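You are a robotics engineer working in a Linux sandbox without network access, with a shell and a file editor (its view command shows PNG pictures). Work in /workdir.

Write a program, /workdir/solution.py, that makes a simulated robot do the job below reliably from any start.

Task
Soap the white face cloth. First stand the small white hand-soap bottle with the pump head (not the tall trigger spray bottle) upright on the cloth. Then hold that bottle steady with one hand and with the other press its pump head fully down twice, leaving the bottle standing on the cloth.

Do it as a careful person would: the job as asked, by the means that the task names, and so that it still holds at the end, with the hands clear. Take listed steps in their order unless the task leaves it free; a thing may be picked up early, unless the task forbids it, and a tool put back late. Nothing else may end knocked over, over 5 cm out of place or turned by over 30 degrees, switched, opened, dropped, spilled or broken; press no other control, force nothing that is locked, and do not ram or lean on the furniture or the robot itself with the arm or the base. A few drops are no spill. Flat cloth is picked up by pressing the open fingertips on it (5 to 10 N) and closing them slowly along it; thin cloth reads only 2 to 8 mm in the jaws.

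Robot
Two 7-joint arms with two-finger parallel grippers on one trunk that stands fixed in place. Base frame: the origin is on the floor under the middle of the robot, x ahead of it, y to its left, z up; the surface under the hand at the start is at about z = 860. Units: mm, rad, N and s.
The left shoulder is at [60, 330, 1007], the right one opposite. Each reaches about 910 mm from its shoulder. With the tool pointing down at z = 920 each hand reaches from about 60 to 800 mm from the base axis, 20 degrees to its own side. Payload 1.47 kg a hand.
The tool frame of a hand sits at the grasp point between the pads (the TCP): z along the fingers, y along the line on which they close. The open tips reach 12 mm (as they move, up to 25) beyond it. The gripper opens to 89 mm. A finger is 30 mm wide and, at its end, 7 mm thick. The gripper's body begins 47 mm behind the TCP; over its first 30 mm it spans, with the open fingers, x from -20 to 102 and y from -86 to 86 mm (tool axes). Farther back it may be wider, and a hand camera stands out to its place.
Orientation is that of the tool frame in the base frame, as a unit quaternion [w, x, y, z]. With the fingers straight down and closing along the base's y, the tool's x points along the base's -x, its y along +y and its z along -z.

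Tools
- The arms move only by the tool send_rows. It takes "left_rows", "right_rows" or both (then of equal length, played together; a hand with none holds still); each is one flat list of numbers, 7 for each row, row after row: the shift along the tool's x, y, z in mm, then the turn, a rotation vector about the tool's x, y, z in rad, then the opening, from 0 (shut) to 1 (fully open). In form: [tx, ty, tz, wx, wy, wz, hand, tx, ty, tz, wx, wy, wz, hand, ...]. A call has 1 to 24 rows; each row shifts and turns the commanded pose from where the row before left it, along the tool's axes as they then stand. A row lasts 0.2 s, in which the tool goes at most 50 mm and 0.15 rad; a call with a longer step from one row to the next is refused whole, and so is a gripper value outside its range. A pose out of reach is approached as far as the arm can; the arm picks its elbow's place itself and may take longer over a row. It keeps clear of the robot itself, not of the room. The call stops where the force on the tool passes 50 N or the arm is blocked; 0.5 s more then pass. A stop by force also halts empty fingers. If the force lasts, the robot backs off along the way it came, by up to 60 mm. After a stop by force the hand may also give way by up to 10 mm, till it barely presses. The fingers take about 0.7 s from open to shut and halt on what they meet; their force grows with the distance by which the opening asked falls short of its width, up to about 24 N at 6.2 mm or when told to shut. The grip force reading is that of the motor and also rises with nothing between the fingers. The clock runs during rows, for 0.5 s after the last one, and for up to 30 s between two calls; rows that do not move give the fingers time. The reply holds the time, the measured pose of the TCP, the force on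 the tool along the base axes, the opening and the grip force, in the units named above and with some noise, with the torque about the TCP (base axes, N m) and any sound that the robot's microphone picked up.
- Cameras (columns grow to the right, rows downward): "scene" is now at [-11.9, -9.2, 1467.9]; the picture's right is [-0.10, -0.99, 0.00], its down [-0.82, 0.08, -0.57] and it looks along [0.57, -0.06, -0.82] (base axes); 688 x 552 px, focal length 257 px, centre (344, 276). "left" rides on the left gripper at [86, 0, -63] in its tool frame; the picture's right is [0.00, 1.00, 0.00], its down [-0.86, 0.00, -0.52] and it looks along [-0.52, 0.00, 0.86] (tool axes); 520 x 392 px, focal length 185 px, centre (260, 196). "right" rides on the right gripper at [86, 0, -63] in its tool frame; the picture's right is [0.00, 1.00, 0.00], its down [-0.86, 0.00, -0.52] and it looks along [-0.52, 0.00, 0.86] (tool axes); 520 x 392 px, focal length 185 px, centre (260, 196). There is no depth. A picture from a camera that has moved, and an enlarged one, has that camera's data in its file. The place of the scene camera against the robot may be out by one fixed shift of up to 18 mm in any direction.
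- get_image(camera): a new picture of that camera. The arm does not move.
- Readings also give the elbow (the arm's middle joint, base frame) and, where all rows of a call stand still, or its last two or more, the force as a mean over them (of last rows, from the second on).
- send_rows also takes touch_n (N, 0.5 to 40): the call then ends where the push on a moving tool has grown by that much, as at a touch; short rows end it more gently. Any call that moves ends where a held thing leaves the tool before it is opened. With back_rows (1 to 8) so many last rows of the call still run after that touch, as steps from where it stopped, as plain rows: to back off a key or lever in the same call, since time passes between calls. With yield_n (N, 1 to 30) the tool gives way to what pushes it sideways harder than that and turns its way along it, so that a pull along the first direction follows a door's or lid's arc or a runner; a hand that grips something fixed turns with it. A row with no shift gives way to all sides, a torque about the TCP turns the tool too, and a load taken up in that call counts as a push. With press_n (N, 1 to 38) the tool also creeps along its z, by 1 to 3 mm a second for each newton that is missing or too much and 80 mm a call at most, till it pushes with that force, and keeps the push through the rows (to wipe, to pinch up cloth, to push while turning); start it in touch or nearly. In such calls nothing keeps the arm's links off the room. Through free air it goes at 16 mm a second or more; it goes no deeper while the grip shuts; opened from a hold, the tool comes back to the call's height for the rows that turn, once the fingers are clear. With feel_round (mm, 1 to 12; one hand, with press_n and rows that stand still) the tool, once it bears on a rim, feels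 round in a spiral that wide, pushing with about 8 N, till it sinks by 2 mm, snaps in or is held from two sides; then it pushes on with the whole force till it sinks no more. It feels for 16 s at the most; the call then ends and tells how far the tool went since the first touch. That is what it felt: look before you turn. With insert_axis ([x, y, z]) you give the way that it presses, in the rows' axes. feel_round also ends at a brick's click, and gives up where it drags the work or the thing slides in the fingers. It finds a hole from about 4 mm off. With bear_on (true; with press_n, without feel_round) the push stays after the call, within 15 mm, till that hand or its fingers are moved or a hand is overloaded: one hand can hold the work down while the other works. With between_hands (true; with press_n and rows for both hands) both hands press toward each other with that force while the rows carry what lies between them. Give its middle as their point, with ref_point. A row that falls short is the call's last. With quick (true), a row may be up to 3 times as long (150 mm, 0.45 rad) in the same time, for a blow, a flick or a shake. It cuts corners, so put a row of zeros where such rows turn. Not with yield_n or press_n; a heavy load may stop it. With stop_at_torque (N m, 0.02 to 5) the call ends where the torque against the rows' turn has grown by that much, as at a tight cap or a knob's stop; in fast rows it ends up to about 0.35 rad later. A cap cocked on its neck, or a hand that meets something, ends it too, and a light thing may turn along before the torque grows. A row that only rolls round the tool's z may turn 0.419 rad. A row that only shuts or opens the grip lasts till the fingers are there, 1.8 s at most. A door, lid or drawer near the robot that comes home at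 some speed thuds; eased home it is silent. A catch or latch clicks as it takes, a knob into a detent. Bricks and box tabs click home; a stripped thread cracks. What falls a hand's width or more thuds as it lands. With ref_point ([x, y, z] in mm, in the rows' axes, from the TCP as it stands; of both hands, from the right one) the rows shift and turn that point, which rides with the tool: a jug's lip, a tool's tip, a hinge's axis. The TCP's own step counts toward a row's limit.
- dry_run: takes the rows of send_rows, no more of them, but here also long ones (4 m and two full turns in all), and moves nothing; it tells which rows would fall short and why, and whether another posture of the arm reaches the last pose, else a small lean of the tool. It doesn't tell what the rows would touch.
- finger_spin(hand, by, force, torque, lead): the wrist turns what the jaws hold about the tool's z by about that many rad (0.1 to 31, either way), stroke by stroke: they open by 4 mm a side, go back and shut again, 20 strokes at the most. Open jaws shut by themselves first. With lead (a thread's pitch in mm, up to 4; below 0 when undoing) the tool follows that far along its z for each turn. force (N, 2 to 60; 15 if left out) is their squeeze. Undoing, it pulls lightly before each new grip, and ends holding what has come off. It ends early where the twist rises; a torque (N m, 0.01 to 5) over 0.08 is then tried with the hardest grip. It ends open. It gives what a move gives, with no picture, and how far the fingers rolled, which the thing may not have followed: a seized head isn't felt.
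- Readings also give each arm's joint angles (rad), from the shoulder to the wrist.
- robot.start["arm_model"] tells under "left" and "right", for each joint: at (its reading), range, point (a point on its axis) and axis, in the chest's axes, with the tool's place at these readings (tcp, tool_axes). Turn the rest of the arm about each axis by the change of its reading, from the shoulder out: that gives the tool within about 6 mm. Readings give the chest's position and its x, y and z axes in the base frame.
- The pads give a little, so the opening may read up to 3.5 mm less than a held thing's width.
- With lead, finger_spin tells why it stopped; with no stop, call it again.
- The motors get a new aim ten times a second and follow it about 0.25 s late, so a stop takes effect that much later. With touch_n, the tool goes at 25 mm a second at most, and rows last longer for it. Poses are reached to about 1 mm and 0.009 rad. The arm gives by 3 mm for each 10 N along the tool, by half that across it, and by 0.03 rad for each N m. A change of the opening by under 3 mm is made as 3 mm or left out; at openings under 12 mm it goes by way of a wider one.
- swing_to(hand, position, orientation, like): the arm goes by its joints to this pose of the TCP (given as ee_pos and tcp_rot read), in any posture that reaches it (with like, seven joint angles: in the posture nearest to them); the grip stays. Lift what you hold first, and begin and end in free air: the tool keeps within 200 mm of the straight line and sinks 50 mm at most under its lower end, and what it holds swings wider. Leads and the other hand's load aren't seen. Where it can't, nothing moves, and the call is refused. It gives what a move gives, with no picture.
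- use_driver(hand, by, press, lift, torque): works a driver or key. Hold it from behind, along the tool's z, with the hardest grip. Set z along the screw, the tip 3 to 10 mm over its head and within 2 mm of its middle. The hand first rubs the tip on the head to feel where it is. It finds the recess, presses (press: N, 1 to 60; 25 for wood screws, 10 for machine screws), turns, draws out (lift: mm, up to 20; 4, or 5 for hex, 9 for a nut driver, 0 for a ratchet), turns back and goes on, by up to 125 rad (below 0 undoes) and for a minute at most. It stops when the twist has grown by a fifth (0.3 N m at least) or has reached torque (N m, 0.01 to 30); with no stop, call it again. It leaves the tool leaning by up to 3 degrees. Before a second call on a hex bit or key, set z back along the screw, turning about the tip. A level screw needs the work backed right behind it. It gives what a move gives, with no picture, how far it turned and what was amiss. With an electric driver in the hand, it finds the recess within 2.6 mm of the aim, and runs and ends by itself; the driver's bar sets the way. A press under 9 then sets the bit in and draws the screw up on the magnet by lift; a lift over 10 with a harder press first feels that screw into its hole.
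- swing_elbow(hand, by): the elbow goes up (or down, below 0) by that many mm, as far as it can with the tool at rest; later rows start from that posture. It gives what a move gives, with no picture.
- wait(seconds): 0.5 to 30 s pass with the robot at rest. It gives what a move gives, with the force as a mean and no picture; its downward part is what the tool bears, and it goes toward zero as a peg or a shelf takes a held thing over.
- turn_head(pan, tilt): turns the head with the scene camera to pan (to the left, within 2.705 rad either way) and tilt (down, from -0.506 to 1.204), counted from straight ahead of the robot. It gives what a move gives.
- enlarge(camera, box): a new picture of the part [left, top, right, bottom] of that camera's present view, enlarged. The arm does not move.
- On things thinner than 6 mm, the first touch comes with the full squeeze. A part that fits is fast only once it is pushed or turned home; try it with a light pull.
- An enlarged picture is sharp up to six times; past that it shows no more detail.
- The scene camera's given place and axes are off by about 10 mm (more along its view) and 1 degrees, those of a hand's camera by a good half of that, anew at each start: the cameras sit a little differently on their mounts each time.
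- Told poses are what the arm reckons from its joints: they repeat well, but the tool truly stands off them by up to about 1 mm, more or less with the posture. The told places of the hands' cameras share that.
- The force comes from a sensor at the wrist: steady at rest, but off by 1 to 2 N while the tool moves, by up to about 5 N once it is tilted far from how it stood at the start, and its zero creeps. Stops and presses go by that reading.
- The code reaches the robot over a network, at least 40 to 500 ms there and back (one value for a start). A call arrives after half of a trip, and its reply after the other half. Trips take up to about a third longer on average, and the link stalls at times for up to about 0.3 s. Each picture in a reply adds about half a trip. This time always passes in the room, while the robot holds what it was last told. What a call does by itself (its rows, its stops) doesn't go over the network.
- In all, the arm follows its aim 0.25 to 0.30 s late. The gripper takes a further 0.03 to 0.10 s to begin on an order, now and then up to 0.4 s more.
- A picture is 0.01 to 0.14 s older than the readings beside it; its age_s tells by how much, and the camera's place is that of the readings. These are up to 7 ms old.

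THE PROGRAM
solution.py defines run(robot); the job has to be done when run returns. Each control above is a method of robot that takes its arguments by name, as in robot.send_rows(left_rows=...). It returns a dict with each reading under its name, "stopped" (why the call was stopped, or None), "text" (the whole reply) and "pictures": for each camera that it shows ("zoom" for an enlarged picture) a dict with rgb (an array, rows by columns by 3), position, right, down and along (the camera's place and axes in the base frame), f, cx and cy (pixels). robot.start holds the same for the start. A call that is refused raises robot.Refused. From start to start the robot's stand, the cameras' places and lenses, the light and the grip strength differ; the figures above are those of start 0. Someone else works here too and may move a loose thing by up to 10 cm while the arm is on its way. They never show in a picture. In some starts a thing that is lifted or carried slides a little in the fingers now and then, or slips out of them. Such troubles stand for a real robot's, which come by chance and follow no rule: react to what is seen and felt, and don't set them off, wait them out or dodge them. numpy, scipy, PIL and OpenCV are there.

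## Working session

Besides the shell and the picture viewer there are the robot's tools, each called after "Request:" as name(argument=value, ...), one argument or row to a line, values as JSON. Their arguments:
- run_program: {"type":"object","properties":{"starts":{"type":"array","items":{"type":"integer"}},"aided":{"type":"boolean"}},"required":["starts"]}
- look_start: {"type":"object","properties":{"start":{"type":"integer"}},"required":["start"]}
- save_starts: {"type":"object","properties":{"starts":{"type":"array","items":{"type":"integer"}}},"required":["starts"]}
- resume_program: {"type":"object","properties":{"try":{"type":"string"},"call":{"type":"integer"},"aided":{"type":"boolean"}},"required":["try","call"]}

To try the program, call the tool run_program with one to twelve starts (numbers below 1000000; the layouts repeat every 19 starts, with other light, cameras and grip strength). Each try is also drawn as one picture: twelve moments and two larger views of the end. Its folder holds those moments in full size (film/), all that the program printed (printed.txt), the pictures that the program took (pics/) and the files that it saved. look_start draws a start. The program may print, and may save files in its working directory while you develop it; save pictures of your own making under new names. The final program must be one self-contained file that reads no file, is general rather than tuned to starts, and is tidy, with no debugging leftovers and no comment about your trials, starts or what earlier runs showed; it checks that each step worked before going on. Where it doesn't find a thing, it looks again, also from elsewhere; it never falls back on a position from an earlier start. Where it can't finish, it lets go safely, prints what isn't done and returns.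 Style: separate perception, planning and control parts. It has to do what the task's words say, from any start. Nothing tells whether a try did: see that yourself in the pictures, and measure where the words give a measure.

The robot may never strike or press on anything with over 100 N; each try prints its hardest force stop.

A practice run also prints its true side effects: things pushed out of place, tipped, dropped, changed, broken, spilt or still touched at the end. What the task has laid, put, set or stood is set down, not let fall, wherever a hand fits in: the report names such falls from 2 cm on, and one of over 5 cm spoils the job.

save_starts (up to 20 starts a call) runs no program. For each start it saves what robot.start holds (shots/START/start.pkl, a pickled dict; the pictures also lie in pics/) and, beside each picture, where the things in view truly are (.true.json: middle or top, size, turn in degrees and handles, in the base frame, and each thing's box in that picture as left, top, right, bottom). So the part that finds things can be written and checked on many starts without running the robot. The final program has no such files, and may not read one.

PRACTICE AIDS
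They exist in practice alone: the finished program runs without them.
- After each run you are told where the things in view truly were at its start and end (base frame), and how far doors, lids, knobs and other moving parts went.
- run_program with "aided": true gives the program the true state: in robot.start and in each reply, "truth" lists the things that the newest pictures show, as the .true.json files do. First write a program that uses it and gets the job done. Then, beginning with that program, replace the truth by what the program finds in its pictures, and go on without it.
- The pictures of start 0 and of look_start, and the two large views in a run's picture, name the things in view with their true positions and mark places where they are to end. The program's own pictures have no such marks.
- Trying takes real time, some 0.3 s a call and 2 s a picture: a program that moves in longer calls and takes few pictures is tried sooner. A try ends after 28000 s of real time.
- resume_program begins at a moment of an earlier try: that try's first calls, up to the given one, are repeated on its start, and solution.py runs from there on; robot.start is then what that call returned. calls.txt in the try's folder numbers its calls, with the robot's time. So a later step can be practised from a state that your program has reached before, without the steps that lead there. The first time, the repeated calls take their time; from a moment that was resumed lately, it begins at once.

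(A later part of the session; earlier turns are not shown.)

```bash
cd /workdir; ls -R runs/002_start0; cat runs/002_start0/calls.txt; head -30 runs/002_start0/printed.txt; python3 -c "
from PIL import Image
import glob
fs=sorted(glob.glob('runs/002_start0/pics/*zoom*.png'))
ims=[Image.open(f).convert('RGB') for f in fs]
print([i.size for i in ims])
W=Image.new('RGB',(1400,1400))
for j,im in enumerate(ims): W.paste(im,((j%2)*700,(j//2)*700))
W.save('pics/z.png')
"
```

```text
runs/002_start0:
calls.txt
film
film.png
pics
printed.txt
solution.py

runs/002_start0/film:
00_0s.png
01_0s.png
02_0s.png
03_6s.png
04_6s.png
05_6s.png
06_6s.png
07_6s.png
08_6s.png
09_11s.png
10_11s.png
11_11s.png

runs/002_start0/pics:
000_left.json
000_left.png
000_right.json
000_right.png
000_scene.json
000_scene.png
001_zoom.json
001_zoom.png
003_right.json
003_right.png
004_zoom.json
004_zoom.png
007_right.json
007_right.png
008_zoom.json
008_zoom.png
010_right.json
010_right.png
011_zoom.json
011_zoom.png
1 0.3 s enlarge
2 2.9 s send_rows
3 3.4 s get_image
4 4.0 s enlarge
5 6.2 s send_rows
6 6.7 s get_image
7 7.3 s enlarge
8 9.8 s send_rows
9 10.3 s get_image
10 11.0 s enlarge
5.52 times; it has an f, cx and cy of its own
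{'position': array([ -11.9,   -9.2, 1467.9]), 'right': array([-0.1015, -0.9948,  0.    ]), 'down': array([-0.8185,  0.0835, -0.5684]), 'along': array([ 0.5655, -0.0577, -0.8227]), 'f': 1416.2, 'cx': 7.3, 'cy': 734.2, 'age_s': 0.022, 'rgb': (552, 688, 3)}
time: 2.9
left_ee_pos: [319.8, 18.7, 1220.9]
left_tcp_rot: [0.0, 0.0, 1.0, 0.0]
left_wrist_force: [0.0, 0.3, 0.2]
left_torque: [-0.04, -0.01, 0.0]
left_gripper_width: 88.8
left_grip_force: 0.1
left_joint angles: [0.693, -0.117, 0.161, 1.424, 0.019, 1.833, -2.283]
left_elbow: [68.0, 312.2, 1304.0]
right_ee_pos: [518.4, -272.9, 1094.4]
right_tcp_rot: [-0.002, 0.0, 1.0, 0.0]
right_wrist_force: [0.0, -0.2, 0.1]
right_torque: [0.03, -0.01, -0.01]
right_gripper_width: 88.8
right_grip_force: 0.1
right_joint angles: [1.953, -0.801, -1.211, 1.674, -0.75, 1.756, -2.431]
right_elbow: [179.1, -495.1, 1224.0]
right joints allow a turn about the tool's z of: [5.934, -0.873]
chest position: [-0.0, -0.0, 1007.0]
chest axes: [[1.0, 0.0, 0.0], [0.0, 1.0, 0.0], [0.0, 0.0, 1.0]]
head pan, tilt: [-0.101, 0.967] dict_keys([])
taken
time: 6.2
left_ee_pos: [319.9, 18.6, 1220.9]
left_tcp_rot: [0.0, 0.0, 1.0, 0.0]
left_wrist_force: [-0.2, 0.1, 0.1]
left_torque: [-0.01, -0.02, 0.0]
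left_gripper_width: 88.8
[(688, 552), (520, 392), (520, 392), (520, 392)]
```

View /workdir/pics/z.png

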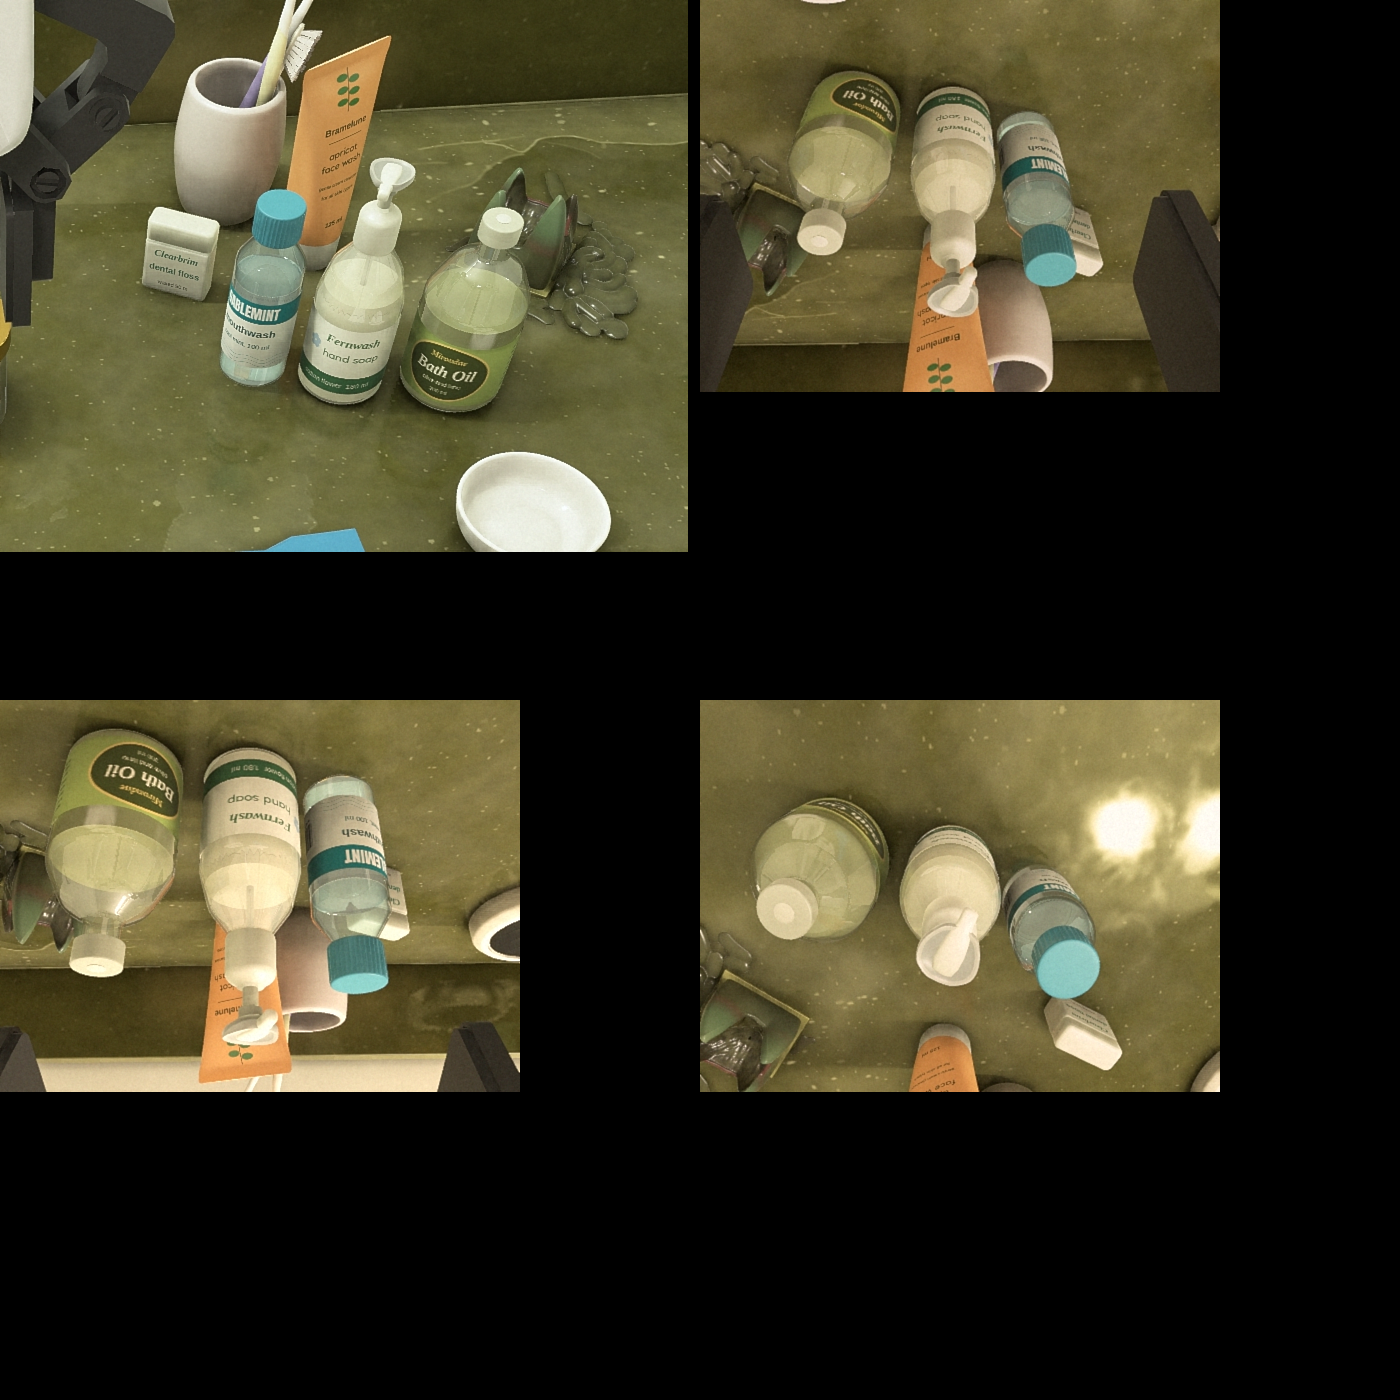

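```bash
mkdir -p /workdir/dev; cd /workdir; cat > dev/lib0.py <<'E'
import numpy as np, pickle, json
from scipy.spatial.transform import Rotation as Rot
np.set_printoptions(precision=1,suppress=True,linewidth=200)
def R_of(q): return Rot.from_quat([q[1],q[2],q[3],q[0]]).as_matrix()
def q_of(R):
    q=Rot.from_matrix(R).as_quat(); return [float(q[3]),float(q[0]),float(q[1]),float(q[2])]
def proj(p,X):
    d=np.asarray(X,float)-p['position']; z=d@p['along']
    return np.array([p['cx']+p['f']*(d@p['right'])/z,p['cy']+p['f']*(d@p['down'])/z])
def att(yaw,dip):
    return Rot.from_euler('ZY',[yaw,dip-90],degrees=True).as_matrix()@np.diag([-1.,1,-1])
def rows(p0,R0,p1,R1,g,step=40,ang=0.13):
    rv=Rot.from_matrix(R0.T@R1).as_rotvec()
    n=max(1,int(np.ceil(max(np.linalg.norm(p1-p0)/step,np.linalg.norm(rv)/ang))))
    out=[];R=R0
    for i in range(n):
        out.append([float(x) for x in list(R.T@(p1-p0)/n)+list(rv/n)+[g]])
        R=R@Rot.from_rotvec(rv/n).as_matrix()
    return out
class B:
    def __init__(s,robot):
        s.r=robot; s.last=robot.start; s.g={h:min(1,robot.start[h+'_gripper_width']/88.8) for h in('left','right')}; s.T={}; s.upd(robot.start)
    def upd(s,r):
        if 'left_ee_pos' in r: s.last=r
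        if 'truth' in r:
            for t in (r['truth']['things'] if isinstance(r['truth'],dict) else r['truth']): s.T[t['name']]=t
        return r
    def pose(s,h): return np.array(s.last[h+'_ee_pos']),R_of(s.last[h+'_tcp_rot'])
    def show(s,h,tag=''):
        r=s.last
        extra=[l for l in r['text'].split('\n') if not any(l.startswith(k) for k in('time','left_','right_','chest','head','left joints','right joints'))]
        print(f"{tag} t={r['time']} {h} p={r[h+'_ee_pos']} F={r[h+'_wrist_force']} Tq={r[h+'_torque']} w={r[h+'_gripper_width']} gf={r[h+'_grip_force']} el={r[h+'_elbow']} j={np.round(r[h+'_joint angles'],2).tolist()} stop={r['stopped']} {extra}")
    def move(s,h,p,R=None,g=None,step=40,tag='',**kw):
        p0,R0=s.pose(h)
        if R is None: R=R0
        if g is not None: s.g[h]=g
        rs=rows(p0,R0,np.array(p,float),R,s.g[h],step)
        for i in range(0,len(rs),24):
            s.upd(s.r.send_rows(**{h+'_rows':sum(rs[i:i+24],[])},**kw))
            if s.last['stopped']: break
        s.show(h,tag); return s.last
    def grip(s,h,g,n=2):
        s.g[h]=g; s.upd(s.r.send_rows(**{h+'_rows':[0,0,0,0,0,0,g]*n})); s.show(h,'grip')
    def pic(s,c): return s.upd(s.r.get_image(camera=c))['pictures'][c]
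    def zoom(s,c,X,half,pic=None):
        pic=pic or s.pic(c)
        u,v=proj(pic,X); H,W=pic['rgb'].shape[:2]
        hw=half*W/H
        u=np.clip(u,hw,W-hw);v=np.clip(v,half,H-half)
        return s.upd(s.r.enlarge(camera=c,box=[int(u-hw),int(v-half),int(u+hw),int(v+half)]))['pictures']['zoom']
E
cat > dev/e1.py <<'E'
def run(robot):
    b=B(robot)
    c=np.array(b.T['hand soap bottle']['centre']); base=c*[1,1,0]+[0,0,860]
    # profile views, camera at about collar height
    for yaw in (0,55):
        R=att(yaw,35)
        cam=base+[0,0,115]-170*np.array([np.cos(np.radians(yaw)),np.sin(np.radians(yaw)),0])
        p=cam-R@[86,0,-63]
        b.move('right',p+[0,0,80],R)
        b.move('right',p,R)
        pic=b.pic('right')
        b.zoom('right',base+[0,0,110],50,pic)
        b.zoom('right',base+[0,0,45],55,pic)
        b.move('right',p+[0,0,80],R)
    b.move('right',[300,-200,1150],att(90,60),g=0.3)
    b.zoom('scene',[300,-240,1200],110)
    b.move('right',[300,-200,1150],att(0,90),g=0.0)
    b.zoom('scene',[300,-200,1200],110)
E
cat dev/lib0.py dev/e1.py > solution.py
cat > dev/mont.py <<'E'
import sys,glob
from PIL import Image
out=sys.argv[1]; cols=int(sys.argv[2]); fs=[]
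for a in sys.argv[3:]: fs+=sorted(glob.glob(a))
ims=[Image.open(f).convert('RGB') for f in fs]
w=max(i.size[0] for i in ims);h=max(i.size[1] for i in ims)
W=Image.new('RGB',(w*cols,h*((len(ims)+cols-1)//cols)))
for j,im in enumerate(ims): W.paste(im,((j%cols)*w,(j//cols)*h))
if W.size[0]>1600: W=W.resize((1600,int(W.size[1]*1600/W.size[0])),Image.LANCZOS)
W.save(out); print([f.split('/')[-1] for f in fs])
E
```

```text
(no output)
```

Request:
run_program(
  starts=[0],
  aided=true,
)

```text
start 0: the program ran to its end; ended at 25 s after 18 calls; force stops 0; side effects: none; picture: runs/003_start0/film.png
truly, at the start (base frame, mm): hand soap bottle middle [648.0, -273.0, 924.0], turned -117.0 degrees; face cloth middle [333.0, -182.0, 863.0], its own corners [[240.0, -85.0, 863.0], [234.0, -269.0, 864.0], [420.0, -276.0, 863.0], [425.0, -92.0, 863.0]], 100% lying open; soap pump middle [647.0, -272.0, 1003.0], slid to -0.0 (shut 0.0, open 9.0); lighter button middle [497.0, 9.0, 884.0], slid to -0.0 (shut 0.0, open 5.0); candle lighter middle [499.0, 29.0, 870.0], turned 86.0 degrees; bath oil cap middle [639.0, -341.0, 975.0], turned -125.0 degrees; small dish middle [505.0, -345.0, 875.0], turned -90.0 degrees; candle snuffer middle [563.0, 140.0, 877.0], turned 88.0 degrees; candle lid middle [645.0, -25.0, 923.0], turned -90.0 degrees; plastic scraper middle [494.0, -185.0, 867.0], turned -86.0 degrees
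truly, at the end (base frame, mm): hand soap bottle middle [648.0, -273.0, 924.0], turned -117.0 degrees; face cloth middle [333.0, -182.0, 863.0], its own corners [[240.0, -85.0, 863.0], [234.0, -269.0, 864.0], [420.0, -276.0, 863.0], [425.0, -92.0, 863.0]], 100% lying open; soap pump middle [647.0, -272.0, 1003.0], slid to -0.0 (shut 0.0, open 9.0); plastic scraper middle [494.0, -185.0, 867.0], turned -86.0 degrees; lighter safety slide middle [494.0, -41.0, 882.0], slid to 0.0 (shut 0.0, open 10.0); small dish middle [505.0, -345.0, 875.0], turned -90.0 degrees; lighter button middle [497.0, 9.0, 884.0], slid to -0.0 (shut 0.0, open 5.0); candle lighter middle [499.0, 29.0, 870.0], turned 86.0 degrees; bath oil cap middle [639.0, -341.0, 975.0], turned -125.0 degrees; mouthwash cap middle [665.0, -220.0, 970.0], turned -130.0 degrees; mouthwash bottle middle [665.0, -220.0, 918.0], turned -130.0 degrees; candle snuffer middle [563.0, 140.0, 877.0], turned 88.0 degrees; candle lid middle [645.0, -25.0, 923.0], turned -90.0 degrees; bath oil bottle middle [639.0, -341.0, 919.0], turned -125.0 degrees
truly, parts that move: soap pump slides from 0 (shut) to 9 (open) mm: -0 at the start, -0 to -0 on the way, -0 at the end; lighter button slides from 0 (shut) to 5 (open) mm: -0 at the start, -0 to -0 on the way, -0 at the end; floss lid turns from 0 (shut) to 120 (open) degrees: -0 at the start, -0 to -0 on the way, -0 at the end; lighter safety slide slides from 0 (shut) to 10 (open) mm: 0 at the start, 0 to 0 on the way, 0 at the end
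=10.1 right p=[599.5, -313.2, 1088.8] F=[-0.7, 0.7, 0.0] Tq=[-0.05, -0.07, -0.1] w=88.8 gf=0.1 el=[147.9, -613.9, 985.9] j=[1.72, -1.73, -1.04, 2.18, -1.48, 1.14, -3.06] stop=None ['right hand out of reach, approached as far as the arm can: row 7 (row 7: joint 7 at its end (1 is at the shoulder); short by 8.0 mm and 0.122 rad)']
 t=12.2 right p=[599.1, -315.2, 1089.8] F=[-0.5, 0.8, -0.1] Tq=[-0.05, -0.05, -0.1] w=88.8 gf=0.0 el=[147.0, -614.2, 987.1] j=[1.72, -1.73, -1.04, 2.18, -1.48, 1.15, -3.06] stop=stopped in row 2 (right hand): the arm was blocked (forearm on something outside); the commanded pose is now the measured one ['right hand out of reach, approached as far as the arm can: row 1 (row 1: joint 7 at its end (1 is at the shoulder); short by 26.0 mm and 0.087 rad)', 'the right forearm leant on something, up to 37 N', 'stops so far: 1', 'stopped in row 2 (right hand): the arm was blocked (forearm on something outside); the commanded pose is now the measured one']
 t=16.6 right p=[598.7, -315.8, 1090.2] F=[-0.5, 0.5, -0.4] Tq=[-0.02, -0.08, -0.07] w=88.8 gf=0.2 el=[147.0, -614.2, 987.1] j=[1.72, -1.73, -1.03, 2.18, -1.48, 1.16, -3.06] stop=stopped in row 2 (right hand): the arm was blocked (forearm on something outside); the commanded pose is now the measured one ['right hand out of reach, approached as far as the arm can: row 1 (row 1: joint 7 at its end (1 is at the shoulder); short by 5.0 mm and 0.087 rad)', 'the right forearm leant on something, up to 24 N', 'stops so far: 2', 'stopped in row 2 (right hand): the arm was blocked (forearm on something outside); the commanded pose is now the measured one']
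 t=18.6 right p=[593.2, -314.5, 1105.0] F=[-0.3, 0.5, -0.3] Tq=[-0.02, -0.06, -0.07] w=26.8 gf=0.1 el=[157.0, -610.9, 983.1] j=[1.76, -1.75, -0.97, 2.17, -1.49, 1.23, -3.05] stop=stopped in row 2 (right hand): the arm was blocked (forearm on something outside); the commanded pose is now the measured one ['right hand out of reach, approached as far as the arm can: row 1 (row 1: joint 7 at its end (1 is at the shoulder); short by 30.0 mm and 0.087 rad)', 'the right forearm leant on something, up to 49 N', 'stops so far: 3', 'stopped in row 2 (right hand): the arm was blocked (forearm on something outside); the commanded pose is now the measured one']
 t=22.8 right p=[299.5, -200.3, 1149.7] F=[0.0, -0.4, 0.2] Tq=[0.06, 0.01, 0.0] w=0.0 gf=19.3 el=[127.1, -534.0, 1213.1] j=[1.75, -0.95, -0.58, 2.03, -0.51, 1.93, -1.94] stop=None ['stops so far: 3']
```

```bash
cd /workdir; cut -c1-260 runs/003_start0/printed.txt | head -5; python3 dev/mont.py pics/z.png 3 'runs/003_start0/pics/*zoom.png'
```

```text
 t=2.8 right p=[579.0, -273.0, 1089.0] F=[0.2, 0.5, -0.3] Tq=[-0.05, -0.01, -0.07] w=88.8 gf=0.1 el=[116.1, -588.1, 1144.0] j=[1.61, -1.18, -1.04, 2.38, -1.78, 1.12, -1.98] stop=None []
 t=4.2 right p=[579.0, -272.0, 1010.2] F=[-0.3, 1.1, -0.2] Tq=[-0.1, -0.04, -0.12] w=88.8 gf=0.1 el=[118.0, -594.9, 1129.1] j=[1.6, -1.2, -1.23, 2.48, -1.99, 1.04, -1.85] stop=None []
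 t=7.7 right p=[579.3, -273.7, 1088.9] F=[0.0, 0.6, 0.1] Tq=[-0.06, 0.01, -0.08] w=88.8 gf=0.0 el=[115.0, -588.1, 1145.9] j=[1.61, -1.17, -1.04, 2.38, -1.77, 1.11, -1.99] stop=None []
 t=10.1 right p=[599.5, -313.2, 1088.8] F=[-0.7, 0.7, 0.0] Tq=[-0.05, -0.07, -0.1] w=88.8 gf=0.1 el=[147.9, -613.9, 985.9] j=[1.72, -1.73, -1.04, 2.18, -1.48, 1.14, -3.06] stop=None ['right hand out of reach, approached as far as the arm can: row 7 (row 7: joi
 t=12.2 right p=[599.1, -315.2, 1089.8] F=[-0.5, 0.8, -0.1] Tq=[-0.05, -0.05, -0.1] w=88.8 gf=0.0 el=[147.0, -614.2, 987.1] j=[1.72, -1.73, -1.04, 2.18, -1.48, 1.15, -3.06] stop=stopped in row 2 (right hand): the arm was blocked (forearm on something outside);
['004_zoom.png', '006_zoom.png', '012_zoom.png', '013_zoom.png', '018_zoom.png', '021_zoom.png']
```

View /workdir/pics/z.png

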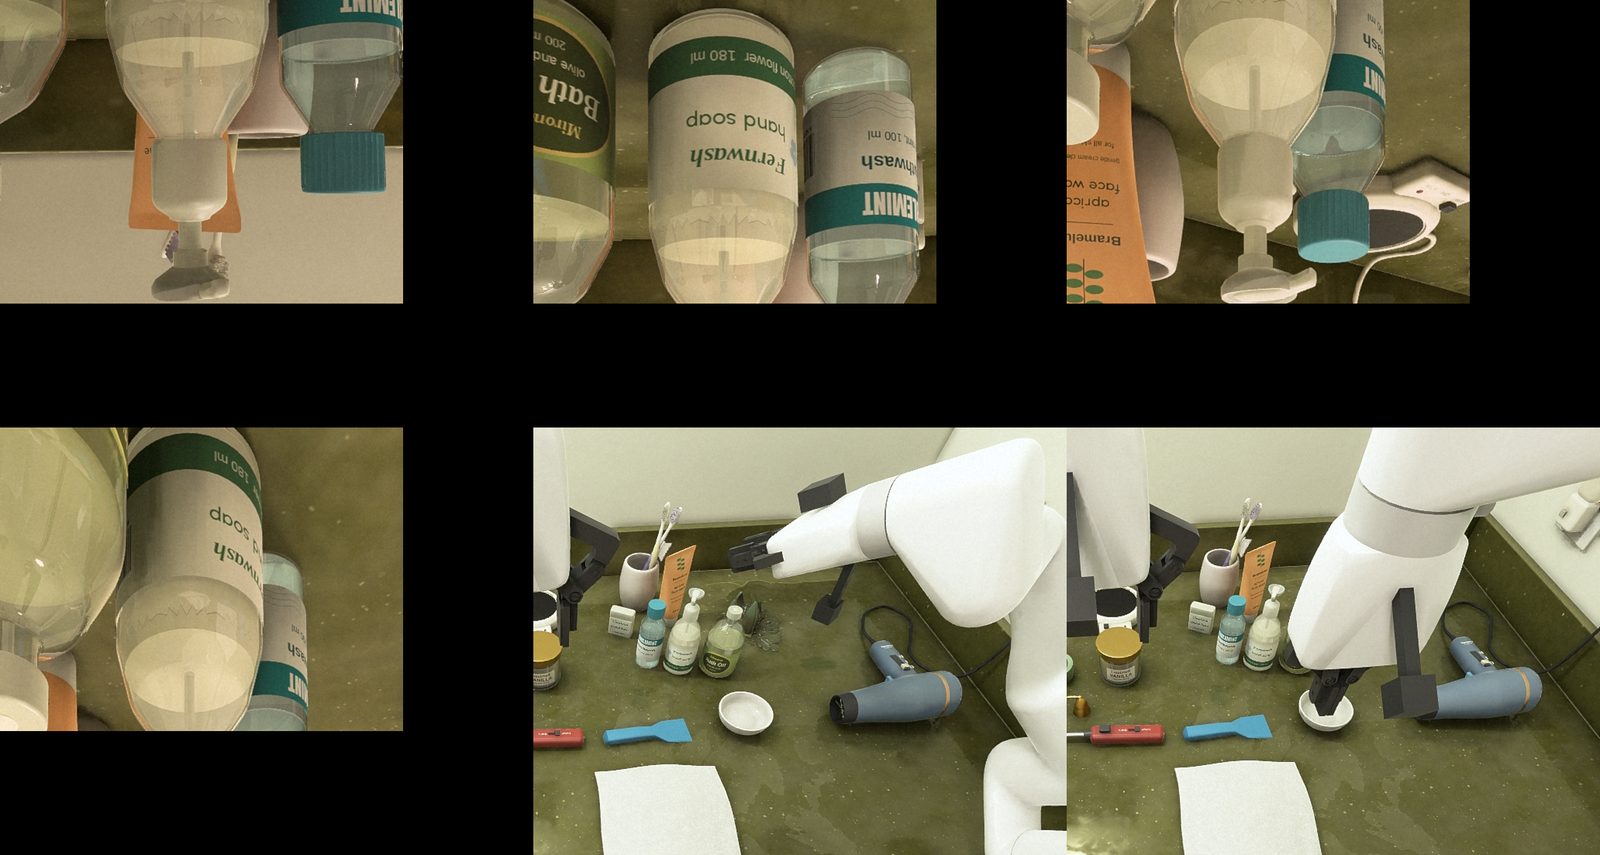

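View /workdir/runs/003_start0/film.png

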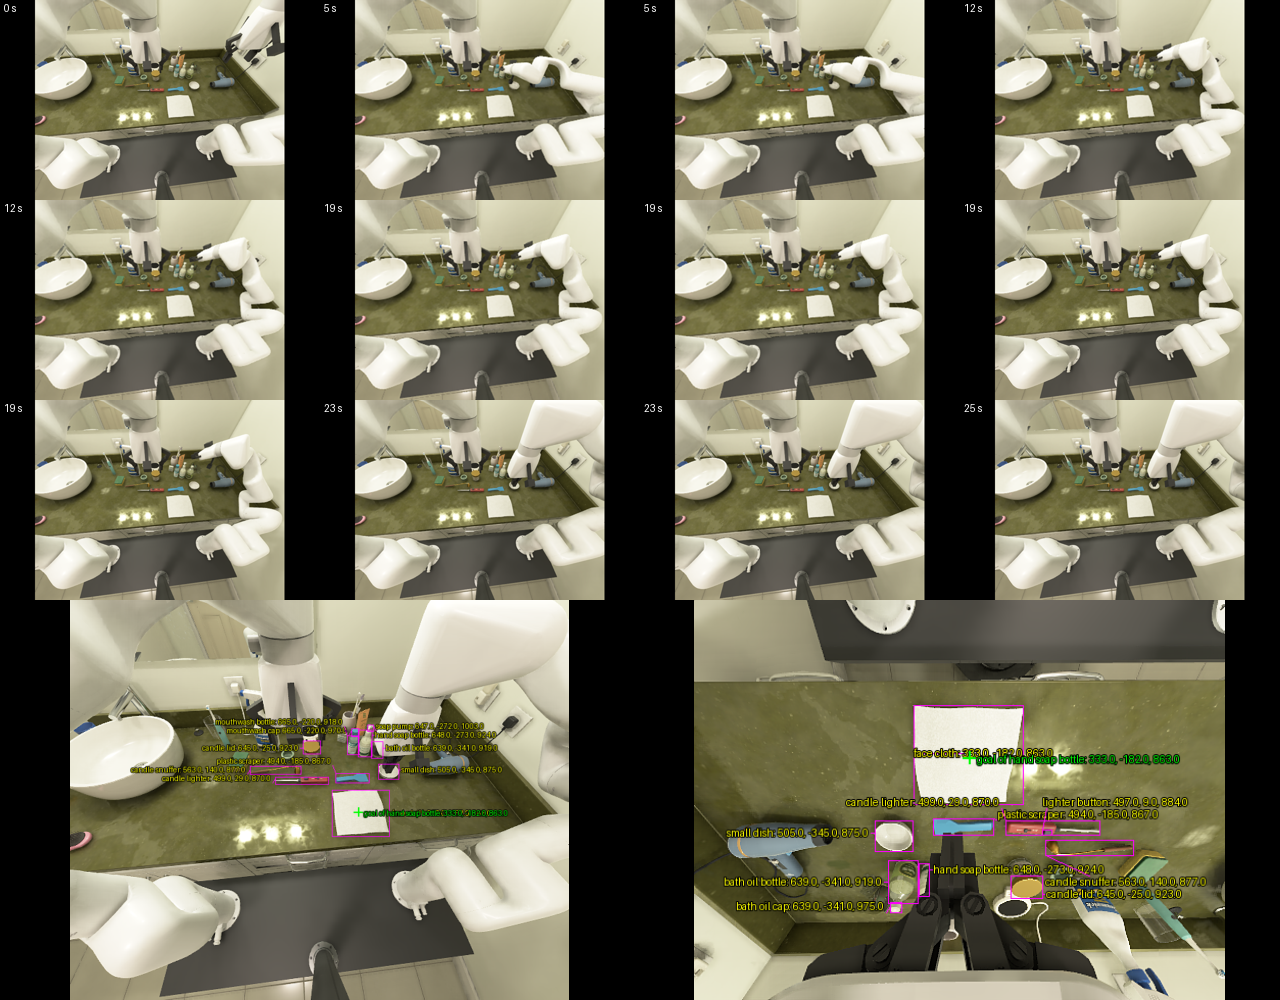

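```bash
cd /workdir; cat > dev/util.py <<'E'
import json,numpy as np,cv2
from PIL import Image
def load(f):
    p=json.load(open(f.replace('.png','.json')))
    p={k:(np.array(v,float) if isinstance(v,list) else v) for k,v in p.items()}
    p['rgb']=np.array(Image.open(f).convert('RGB')); return p
def proj(p,X):
    d=np.asarray(X,float)-p['position']; z=d@p['along']
    return np.stack([p['cx']+p['f']*(d@p['right'])/z,p['cy']+p['f']*(d@p['down'])/z],-1)
def rect(p,base,s=5,w=45,z0=-10,z1=165):
    d=base[:2]-p['position'][:2]; d/=np.linalg.norm(d); side=np.array([d[1],-d[0],0])
    a,h=np.meshgrid(np.arange(-w,w,1/s),np.arange(z1,z0,-1/s))
    uv=proj(p,base+a[...,None]*side+h[...,None]*np.array([0,0,1.])).astype(np.float32)
    im=cv2.remap(p['rgb'],uv[...,0]-.5,uv[...,1]-.5,cv2.INTER_LINEAR)
    for z in range(0,z1,10):
        y=int((z1-z)*s); cv2.line(im,(0,y),(im.shape[1],y),(255,0,0),1); cv2.putText(im,str(z),(2,y-2),0,.4,(255,255,0),1)
    for x in range(-40,41,10):
        cv2.line(im,(int((x+w)*s),0),(int((x+w)*s),im.shape[0]),(0,0,255) if x else (0,255,255),1)
    return im
E
python3 -c "
import sys; sys.path.insert(0,'dev')
from util import *
b=np.array([648,-273,860.])
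ims=[rect(load('runs/003_start0/pics/%s_zoom.png'%k),b) for k in ('004','006','012')]
Image.fromarray(np.hstack(ims)).save('pics/z.png')
print(load('runs/003_start0/pics/004_zoom.png')['position'])
"
```

```text
[ 477.4 -272.8  975.6]
```

View /workdir/pics/z.png

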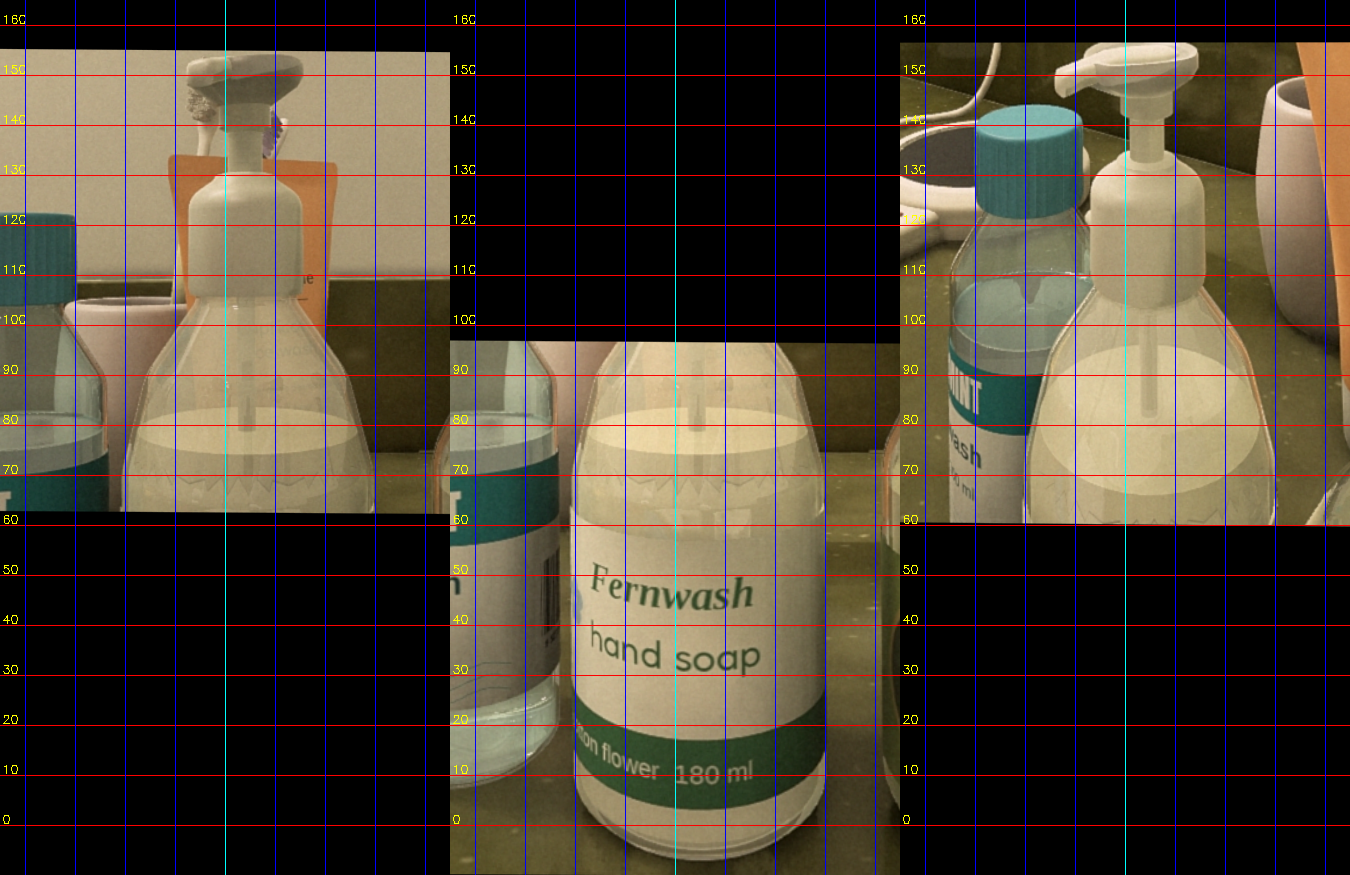

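```bash
cd /workdir; cat > dev/kin.py <<'E'
import numpy as np,pickle
from scipy.spatial.transform import Rotation as Rot
from scipy.optimize import least_squares
np.set_printoptions(precision=2,suppress=True,linewidth=200)
def att(yaw,dip):
    return Rot.from_euler('ZY',[yaw,dip-90],degrees=True).as_matrix()@np.diag([-1.,1,-1])
class Arm:
    def __init__(s,st,h):
        m=st['arm_model'][h]; s.at=np.array(m['at']); s.rng=np.array(m['range']); s.pt=np.array(m['point'])+st['chest position']; s.ax=np.array(m['axis']); s.ax/=np.linalg.norm(s.ax,axis=1)[:,None]
        s.tcp=np.array(m['tcp'])+st['chest position']; s.R=np.array(m['tool_axes']).T
    def fk(s,q):
        R=np.eye(3);t=np.zeros(3);P=[];A=[]
        for i in range(7):
            P.append(R@s.pt[i]+t);A.append(R@s.ax[i])
            Ri=Rot.from_rotvec(s.ax[i]*(q[i]-s.at[i])).as_matrix()
            t=R@(s.pt[i]-Ri@s.pt[i])+t; R=R@Ri
        return R@s.tcp+t,R@s.R,np.array(P),np.array(A)
    def sols(s,p,R,n=60,seed=0):
        rg=np.random.default_rng(seed); out=[]
        for k in range(n):
            q0=rg.uniform(s.rng[:,0],s.rng[:,1])
            def f(q):
                a,b,P,_=s.fk(q)
                return np.r_[a-p,200*Rot.from_matrix(b@R.T).as_rotvec(),0.02*(P[3,2]-1330)]
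            r=least_squares(f,q0,bounds=(s.rng[:,0]+.1,s.rng[:,1]-.1),max_nfev=60)
            if np.linalg.norm(r.fun[:6])<1.5 and not any(np.abs(r.x-o).max()<.4 for o in out): out.append(r.x)
        return out
E
python3 -c "
import sys; sys.path.insert(0,'dev')
from kin import *
for i in range(19):
    s=pickle.load(open(f'shots/{i}/start.pkl','rb')); print(i,s['right_joint angles'],s['right_elbow'],s['left_joint angles'],s['left_elbow'])
s=pickle.load(open('shots/0/start.pkl','rb'))
a=Arm(s,'right')
print(a.fk(np.array([1.72, -1.73, -1.04, 2.18, -1.48, 1.14, -3.06]))[:3])
print(a.fk(np.zeros(7)))
for p,y,d in [([648,-273,980],-25,70),([748,-372,980],-25,70),([333,-182,980],60,70)]:
    print(p,y,d)
    for q in a.sols(np.array(p,float),att(y,d),30):
        P=a.fk(q)[2]; print('  ',q,P[3].round(),P[5].round())
"
```

```text
0 [1.515, -0.866, -0.525, 1.578, -0.529, 2.283, -2.351] [74.9, -525.0, 1232.1] [0.693, -0.117, 0.161, 1.424, 0.019, 1.833, -2.283] [68.0, 312.2, 1304.0]
1 [-1.021, -0.517, 0.426, 1.651, 0.223, 1.957, 2.583] [25.0, -231.1, 1284.9] [0.909, -0.079, 0.026, 1.543, 0.002, 1.677, -2.208] [77.1, 306.2, 1303.0]
2 [1.361, -0.894, -0.546, 1.792, -0.49, 2.108, -2.412] [45.0, -531.0, 1226.1] [0.813, 0.021, 0.108, 1.196, -0.002, 1.925, -2.222] [95.9, 283.9, 1299.1]
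3 [-1.11, -0.572, 0.431, 1.569, 0.265, 2.087, 2.532] [26.9, -213.9, 1279.0] [0.707, 0.01, 0.204, 1.192, -0.002, 1.939, -2.232] [94.1, 287.0, 1299.2]
4 [-0.963, -0.485, 0.337, 1.482, 0.182, 2.114, 2.574] [21.0, -244.1, 1288.9] [0.747, -0.112, 0.136, 1.499, 0.016, 1.752, -2.255] [69.1, 312.0, 1303.8]
5 [1.29, -0.538, -0.483, 1.599, -0.269, 2.014, -2.393] [53.1, -442.0, 1283.1] [0.695, -0.236, 0.127, 1.7, 0.03, 1.676, -2.32] [42.0, 335.9, 1304.1]
6 [1.152, -0.764, -0.389, 1.866, -0.291, 1.986, -2.396] [10.0, -490.9, 1251.9] [0.546, 0.005, 0.223, 1.45, 0.0, 1.689, -2.372] [99.0, 293.0, 1299.9]
7 [1.124, -0.724, -0.368, 1.754, -0.272, 2.059, -2.424] [9.1, -479.9, 1258.9] [0.723, -0.206, 0.12, 1.672, 0.026, 1.674, -2.297] [48.9, 331.2, 1303.8]
8 [-1.087, -0.499, 0.347, 1.763, 0.171, 1.848, 2.409] [30.9, -235.9, 1287.9] [0.944, -0.007, 0.031, 1.463, -0.002, 1.686, -2.164] [87.9, 288.1, 1300.0]
9 [-1.473, -0.3, 0.808, 1.527, 0.222, 1.817, 2.51] [93.0, -275.1, 1298.1] [0.705, -0.197, 0.143, 1.662, 0.028, 1.674, -2.295] [50.0, 328.1, 1305.1]
10 [-1.136, -0.559, 0.496, 1.714, 0.274, 1.916, 2.529] [34.1, -214.0, 1280.0] [0.578, 0.024, 0.208, 1.428, -0.005, 1.691, -2.358] [103.2, 289.1, 1299.1]
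11 [1.368, -0.862, -0.546, 1.738, -0.483, 2.131, -2.421] [48.1, -524.9, 1232.1] [0.826, -0.014, 0.145, 1.471, 0.002, 1.684, -2.171] [87.2, 289.9, 1301.0]
12 [1.145, -0.604, -0.41, 1.758, -0.244, 1.937, -2.431] [27.2, -454.0, 1275.0] [0.681, -0.164, 0.124, 1.407, 0.021, 1.897, -2.332] [59.1, 323.0, 1305.1]
13 [0.946, -0.45, -0.168, 1.438, -0.086, 2.145, -2.395] [20.1, -401.0, 1292.9] [0.585, -0.127, 0.068, 1.494, 0.009, 1.775, -2.489] [70.0, 319.0, 1304.0]
14 [1.148, -0.773, -0.377, 1.843, -0.29, 2.026, -2.398] [8.0, -493.1, 1251.0] [0.775, -0.072, 0.154, 1.536, 0.012, 1.677, -2.211] [76.1, 303.0, 1303.1]
15 [-1.084, -0.457, 0.37, 1.571, 0.178, 1.995, 2.466] [36.8, -246.0, 1292.1] [0.799, -0.077, 0.129, 1.541, 0.009, 1.677, -2.211] [76.1, 303.9, 1303.0]
16 [1.101, -0.649, -0.339, 1.503, -0.258, 2.243, -2.478] [12.9, -461.0, 1270.0] [0.901, -0.012, 0.07, 1.468, 0.002, 1.684, -2.168] [88.1, 289.0, 1301.0]
17 [1.309, -0.417, -0.522, 1.393, -0.236, 2.101, -2.438] [65.1, -410.9, 1293.0] [0.346, 0.154, 0.29, 1.138, -0.045, 1.855, -2.524] [144.0, 284.0, 1288.8]
18 [1.155, -0.791, -0.401, 1.946, -0.3, 1.929, -2.384] [7.9, -498.0, 1248.1] [0.599, -0.244, 0.206, 1.703, 0.049, 1.676, -2.34] [37.0, 333.0, 1304.1]
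(array([ 599.15, -311.4 , 1090.5 ]), array([[-0.44, -0.62,  0.64],
       [-0.36,  0.78,  0.5 ],
       [-0.82, -0.01, -0.57]]), array([[  60.  , -330.  , 1007.  ],
       [  60.  , -330.  , 1007.  ],
       [ 103.05, -616.07,  960.49],
       [ 148.45, -613.48,  986.79],
       [ 410.24, -468.29, 1170.32],
       [ 410.24, -468.29, 1170.32],
       [ 502.53, -386.91, 1176.54]]))
(array([ -40.93, -329.94, 1889.26]), array([[-1.,  0.,  0.],
       [-0., -1.,  0.],
       [ 0.,  0.,  1.]]), array([[  60.  , -330.  , 1007.  ],
       [  60.  , -330.  , 1007.  ],
       [  59.94, -330.02, 1300.01],
       [ 112.48, -329.97, 1299.97],
       [  35.01, -329.98, 1642.46],
       [  35.01, -329.98, 1642.46],
       [ -40.95, -329.96, 1739.46]]), array([[ 0.,  0.,  1.],
       [-0.,  1.,  0.],
       [ 0.,  0.,  1.],
       [-0.,  1., -0.],
       [ 0.,  0.,  1.],
       [-0.,  1., -0.],
       [ 0.,  0.,  1.]]))
[648, -273, 980] -25 70Traceback (most recent call last):
  File "<string>", line 12, in <module>
    for q in a.sols(np.array(p,float),att(y,d),30):
             ~~~~~~^^^^^^^^^^^^^^^^^^^^^^^^^^^^^^^
  File "/workdir/dev/kin.py", line 25, in sols
    r=least_squares(f,q0,bounds=(s.rng[:,0]+.1,s.rng[:,1]-.1),max_nfev=60)
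    return func(*args, **kwargs)
    raise ValueError("Initial guess is outside of provided bounds")
ValueError: Initial guess is outside of provided bounds
```

```bash
cd /workdir; cat > dev/kin.py <<'E'
import numpy as np,pickle
from scipy.spatial.transform import Rotation as Rot
def att(yaw,dip):
    return Rot.from_euler('ZY',[yaw,dip-90],degrees=True).as_matrix()@np.diag([-1.,1,-1])
def rodr(a,t):
    K=np.array([[0,-a[2],a[1]],[a[2],0,-a[0]],[-a[1],a[0],0]]); return np.eye(3)+np.sin(t)*K+(1-np.cos(t))*K@K
class Arm:
    def __init__(s,st,h):
        m=st['arm_model'][h]; s.at=np.array(m['at']); s.rng=np.array(m['range']); s.pt=np.array(m['point'])+st['chest position']; s.ax=np.array(m['axis']); s.ax/=np.linalg.norm(s.ax,axis=1)[:,None]
        s.tcp=np.array(m['tcp'])+st['chest position']; s.R=np.array(m['tool_axes']).T
    def fk(s,q):
        R=np.eye(3);t=np.zeros(3);P=[];A=[]
        for i in range(7):
            P.append(R@s.pt[i]+t);A.append(R@s.ax[i])
            Ri=rodr(s.ax[i],q[i]-s.at[i])
            t=R@(s.pt[i]-Ri@s.pt[i])+t; R=R@Ri
        return R@s.tcp+t,R@s.R,np.array(P),np.array(A)
    def ik(s,p,R,q,it=80):
        q=np.array(q,float)
        for k in range(it):
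            a,b,P,A=s.fk(q)
            e=np.r_[p-a,200*Rot.from_matrix(R@b.T).as_rotvec()]
            J=np.vstack([np.cross(A,a-P).T,200*A.T])
            Jp=J.T@np.linalg.inv(J@J.T+100*np.eye(6))
            g=np.zeros(7); g[2]=-0.3*q[2]
            dq=Jp@e+(np.eye(7)-np.linalg.pinv(J)@J)@g
            q+=dq*min(1,0.4/np.abs(dq).max())
            q[:6]=np.clip(q[:6],s.rng[:6,0],s.rng[:6,1])
        q[6]=(q[6]+np.pi)%(2*np.pi)-np.pi
        return q,np.linalg.norm(e)
    def up(s,p,R):
        d=p-s.pt[0]; az=np.arctan2(d[1],d[0])*s.ax[0][2]
        return s.ik(p,R,[az,0.3,0,1.5,0,1.5,0])
E
python3 -c "
import sys; sys.path.insert(0,'dev')
from kin import *
np.set_printoptions(precision=2,suppress=True,linewidth=200)
s=pickle.load(open('shots/0/start.pkl','rb'))
for h,L in [('right',[([648,-273,980],-27,70),([648,-372,980],-27,70),([748,-372,980],-27,70),([698,-173,980],-27,70),([540,-273,1100],-27,70),([333,-182,980],-27,70),([333,-182,980],-120,70),([333,-182,980],-200,70),([333,-282,980],-200,70),([333,-282,1040],0,90),([333,-282,1040],-45,90)]),('left',[([333,-182,925],-45,40),([333,-282,925],-45,40),([433,-282,925],-45,40),([383,-82,925],-35,40),([333,-182,925],-80,40),([383,-82,925],-80,40),([280,-130,1000],-45,40)])]:
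  a=Arm(s,h)
  for p,y,d in L:
    q,e=a.up(np.array(p,float),att(y,d)); P=a.fk(q)[2]; print(h,p,y,d,'  ',q,round(e,1),P[3].round(),P[5].round())
"
```

```text
right [648, -273, 980] -27 70    [ 0.16  0.2   0.    1.85 -0.28  0.82 -2.35] 0.0 [ 168. -313. 1284.] [ 504. -260. 1194.]
right [648, -372, 980] -27 70    [-0.03  0.18  0.    1.89 -0.21  0.76 -2.57] 0.0 [ 163. -333. 1286.] [ 501. -343. 1190.]
right [748, -372, 980] -27 70    [-0.02  0.53  0.    1.39 -0.19  0.91 -2.6 ] 0.0 [ 252. -334. 1234.] [ 601. -341. 1190.]
right [698, -173, 980] -27 70    [ 0.31  0.45  0.    1.49 -0.3   0.97 -2.22] 0.0 [ 226. -276. 1248.] [ 557. -169. 1196.]
right [540, -273, 1100] -27 70    [ 0.21 -0.21  0.    1.97 -0.24  1.11 -2.38] 0.0 [  52. -332. 1305.] [ 395. -258. 1313.]
right [333, -182, 980] -27 70    [ 0.71 -0.7  -0.    2.66 -0.37  1.07 -1.8 ] 0.0 [ -54. -427. 1264.] [ 210. -202. 1206.]
right [333, -182, 980] -120 70    [ 0.61 -0.28  0.    2.27 -0.15  1.48 -0.4 ] 0.0 [  34. -348. 1303.] [ 317. -151. 1236.]
right [333, -182, 980] -200 70    [ 0.33 -0.33 -0.    2.32  0.22  1.43  0.62] 0.0 [  17. -345. 1301.] [ 343. -233. 1233.]
right [333, -282, 980] -200 70    [ 0.06 -0.4  -0.    2.37  0.14  1.5   0.37] 0.0 [  -5. -334. 1297.] [ 340. -314. 1236.]
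right [333, -282, 1040] 0 90    [ 0.17 -0.7  -0.    2.43 -0.    1.41 -2.97] 0.0 [ -87. -356. 1265.] [ 258. -295. 1287.]
right [333, -282, 1040] -45 90    [ 0.17 -0.7  -0.    2.43 -0.    1.41 -2.18] 0.0 [ -87. -356. 1265.] [ 258. -295. 1287.]
left [333, -182, 925] -45 40    [ 1.04  0.16 -0.    2.18 -1.82  0.2  -1.15] 0.0 [ 110.  246. 1288.] [ 262.  -13. 1107.]
left [333, -282, 925] -45 40    [ 1.14  0.4  -0.    1.88 -1.49  0.27 -1.42] 0.0 [ 128.  182. 1256.] [ 258. -100. 1092.]
left [433, -282, 925] -45 40    [ 0.97  0.54  0.    1.71 -1.36  0.14 -1.67] 0.0 [ 171.  169. 1231.] [ 349.  -91. 1078.]
left [383, -82, 925] -35 40    [ 0.86 -0.01 -0.    2.36 -1.93  0.2  -1.05] 0.0 [  93.  292. 1300.] [ 286.   66. 1113.]
left [333, -182, 925] -80 40    [1.12 0.15 0.   2.18 1.79 0.22 1.16] 0.0 [ 103.  243. 1288.] [ 235.  -27. 1107.]
left [383, -82, 925] -80 40    [ 0.85 -0.01  0.    2.38  1.63  0.41  1.13] 0.0 [  92.  293. 1301.] [ 286.   72. 1108.]
left [280, -130, 1000] -45 40    [ 1.1  -0.22 -0.    2.46 -1.32  0.25 -1.62] 0.0 [  54.  343. 1304.] [ 198.   59. 1155.]
```

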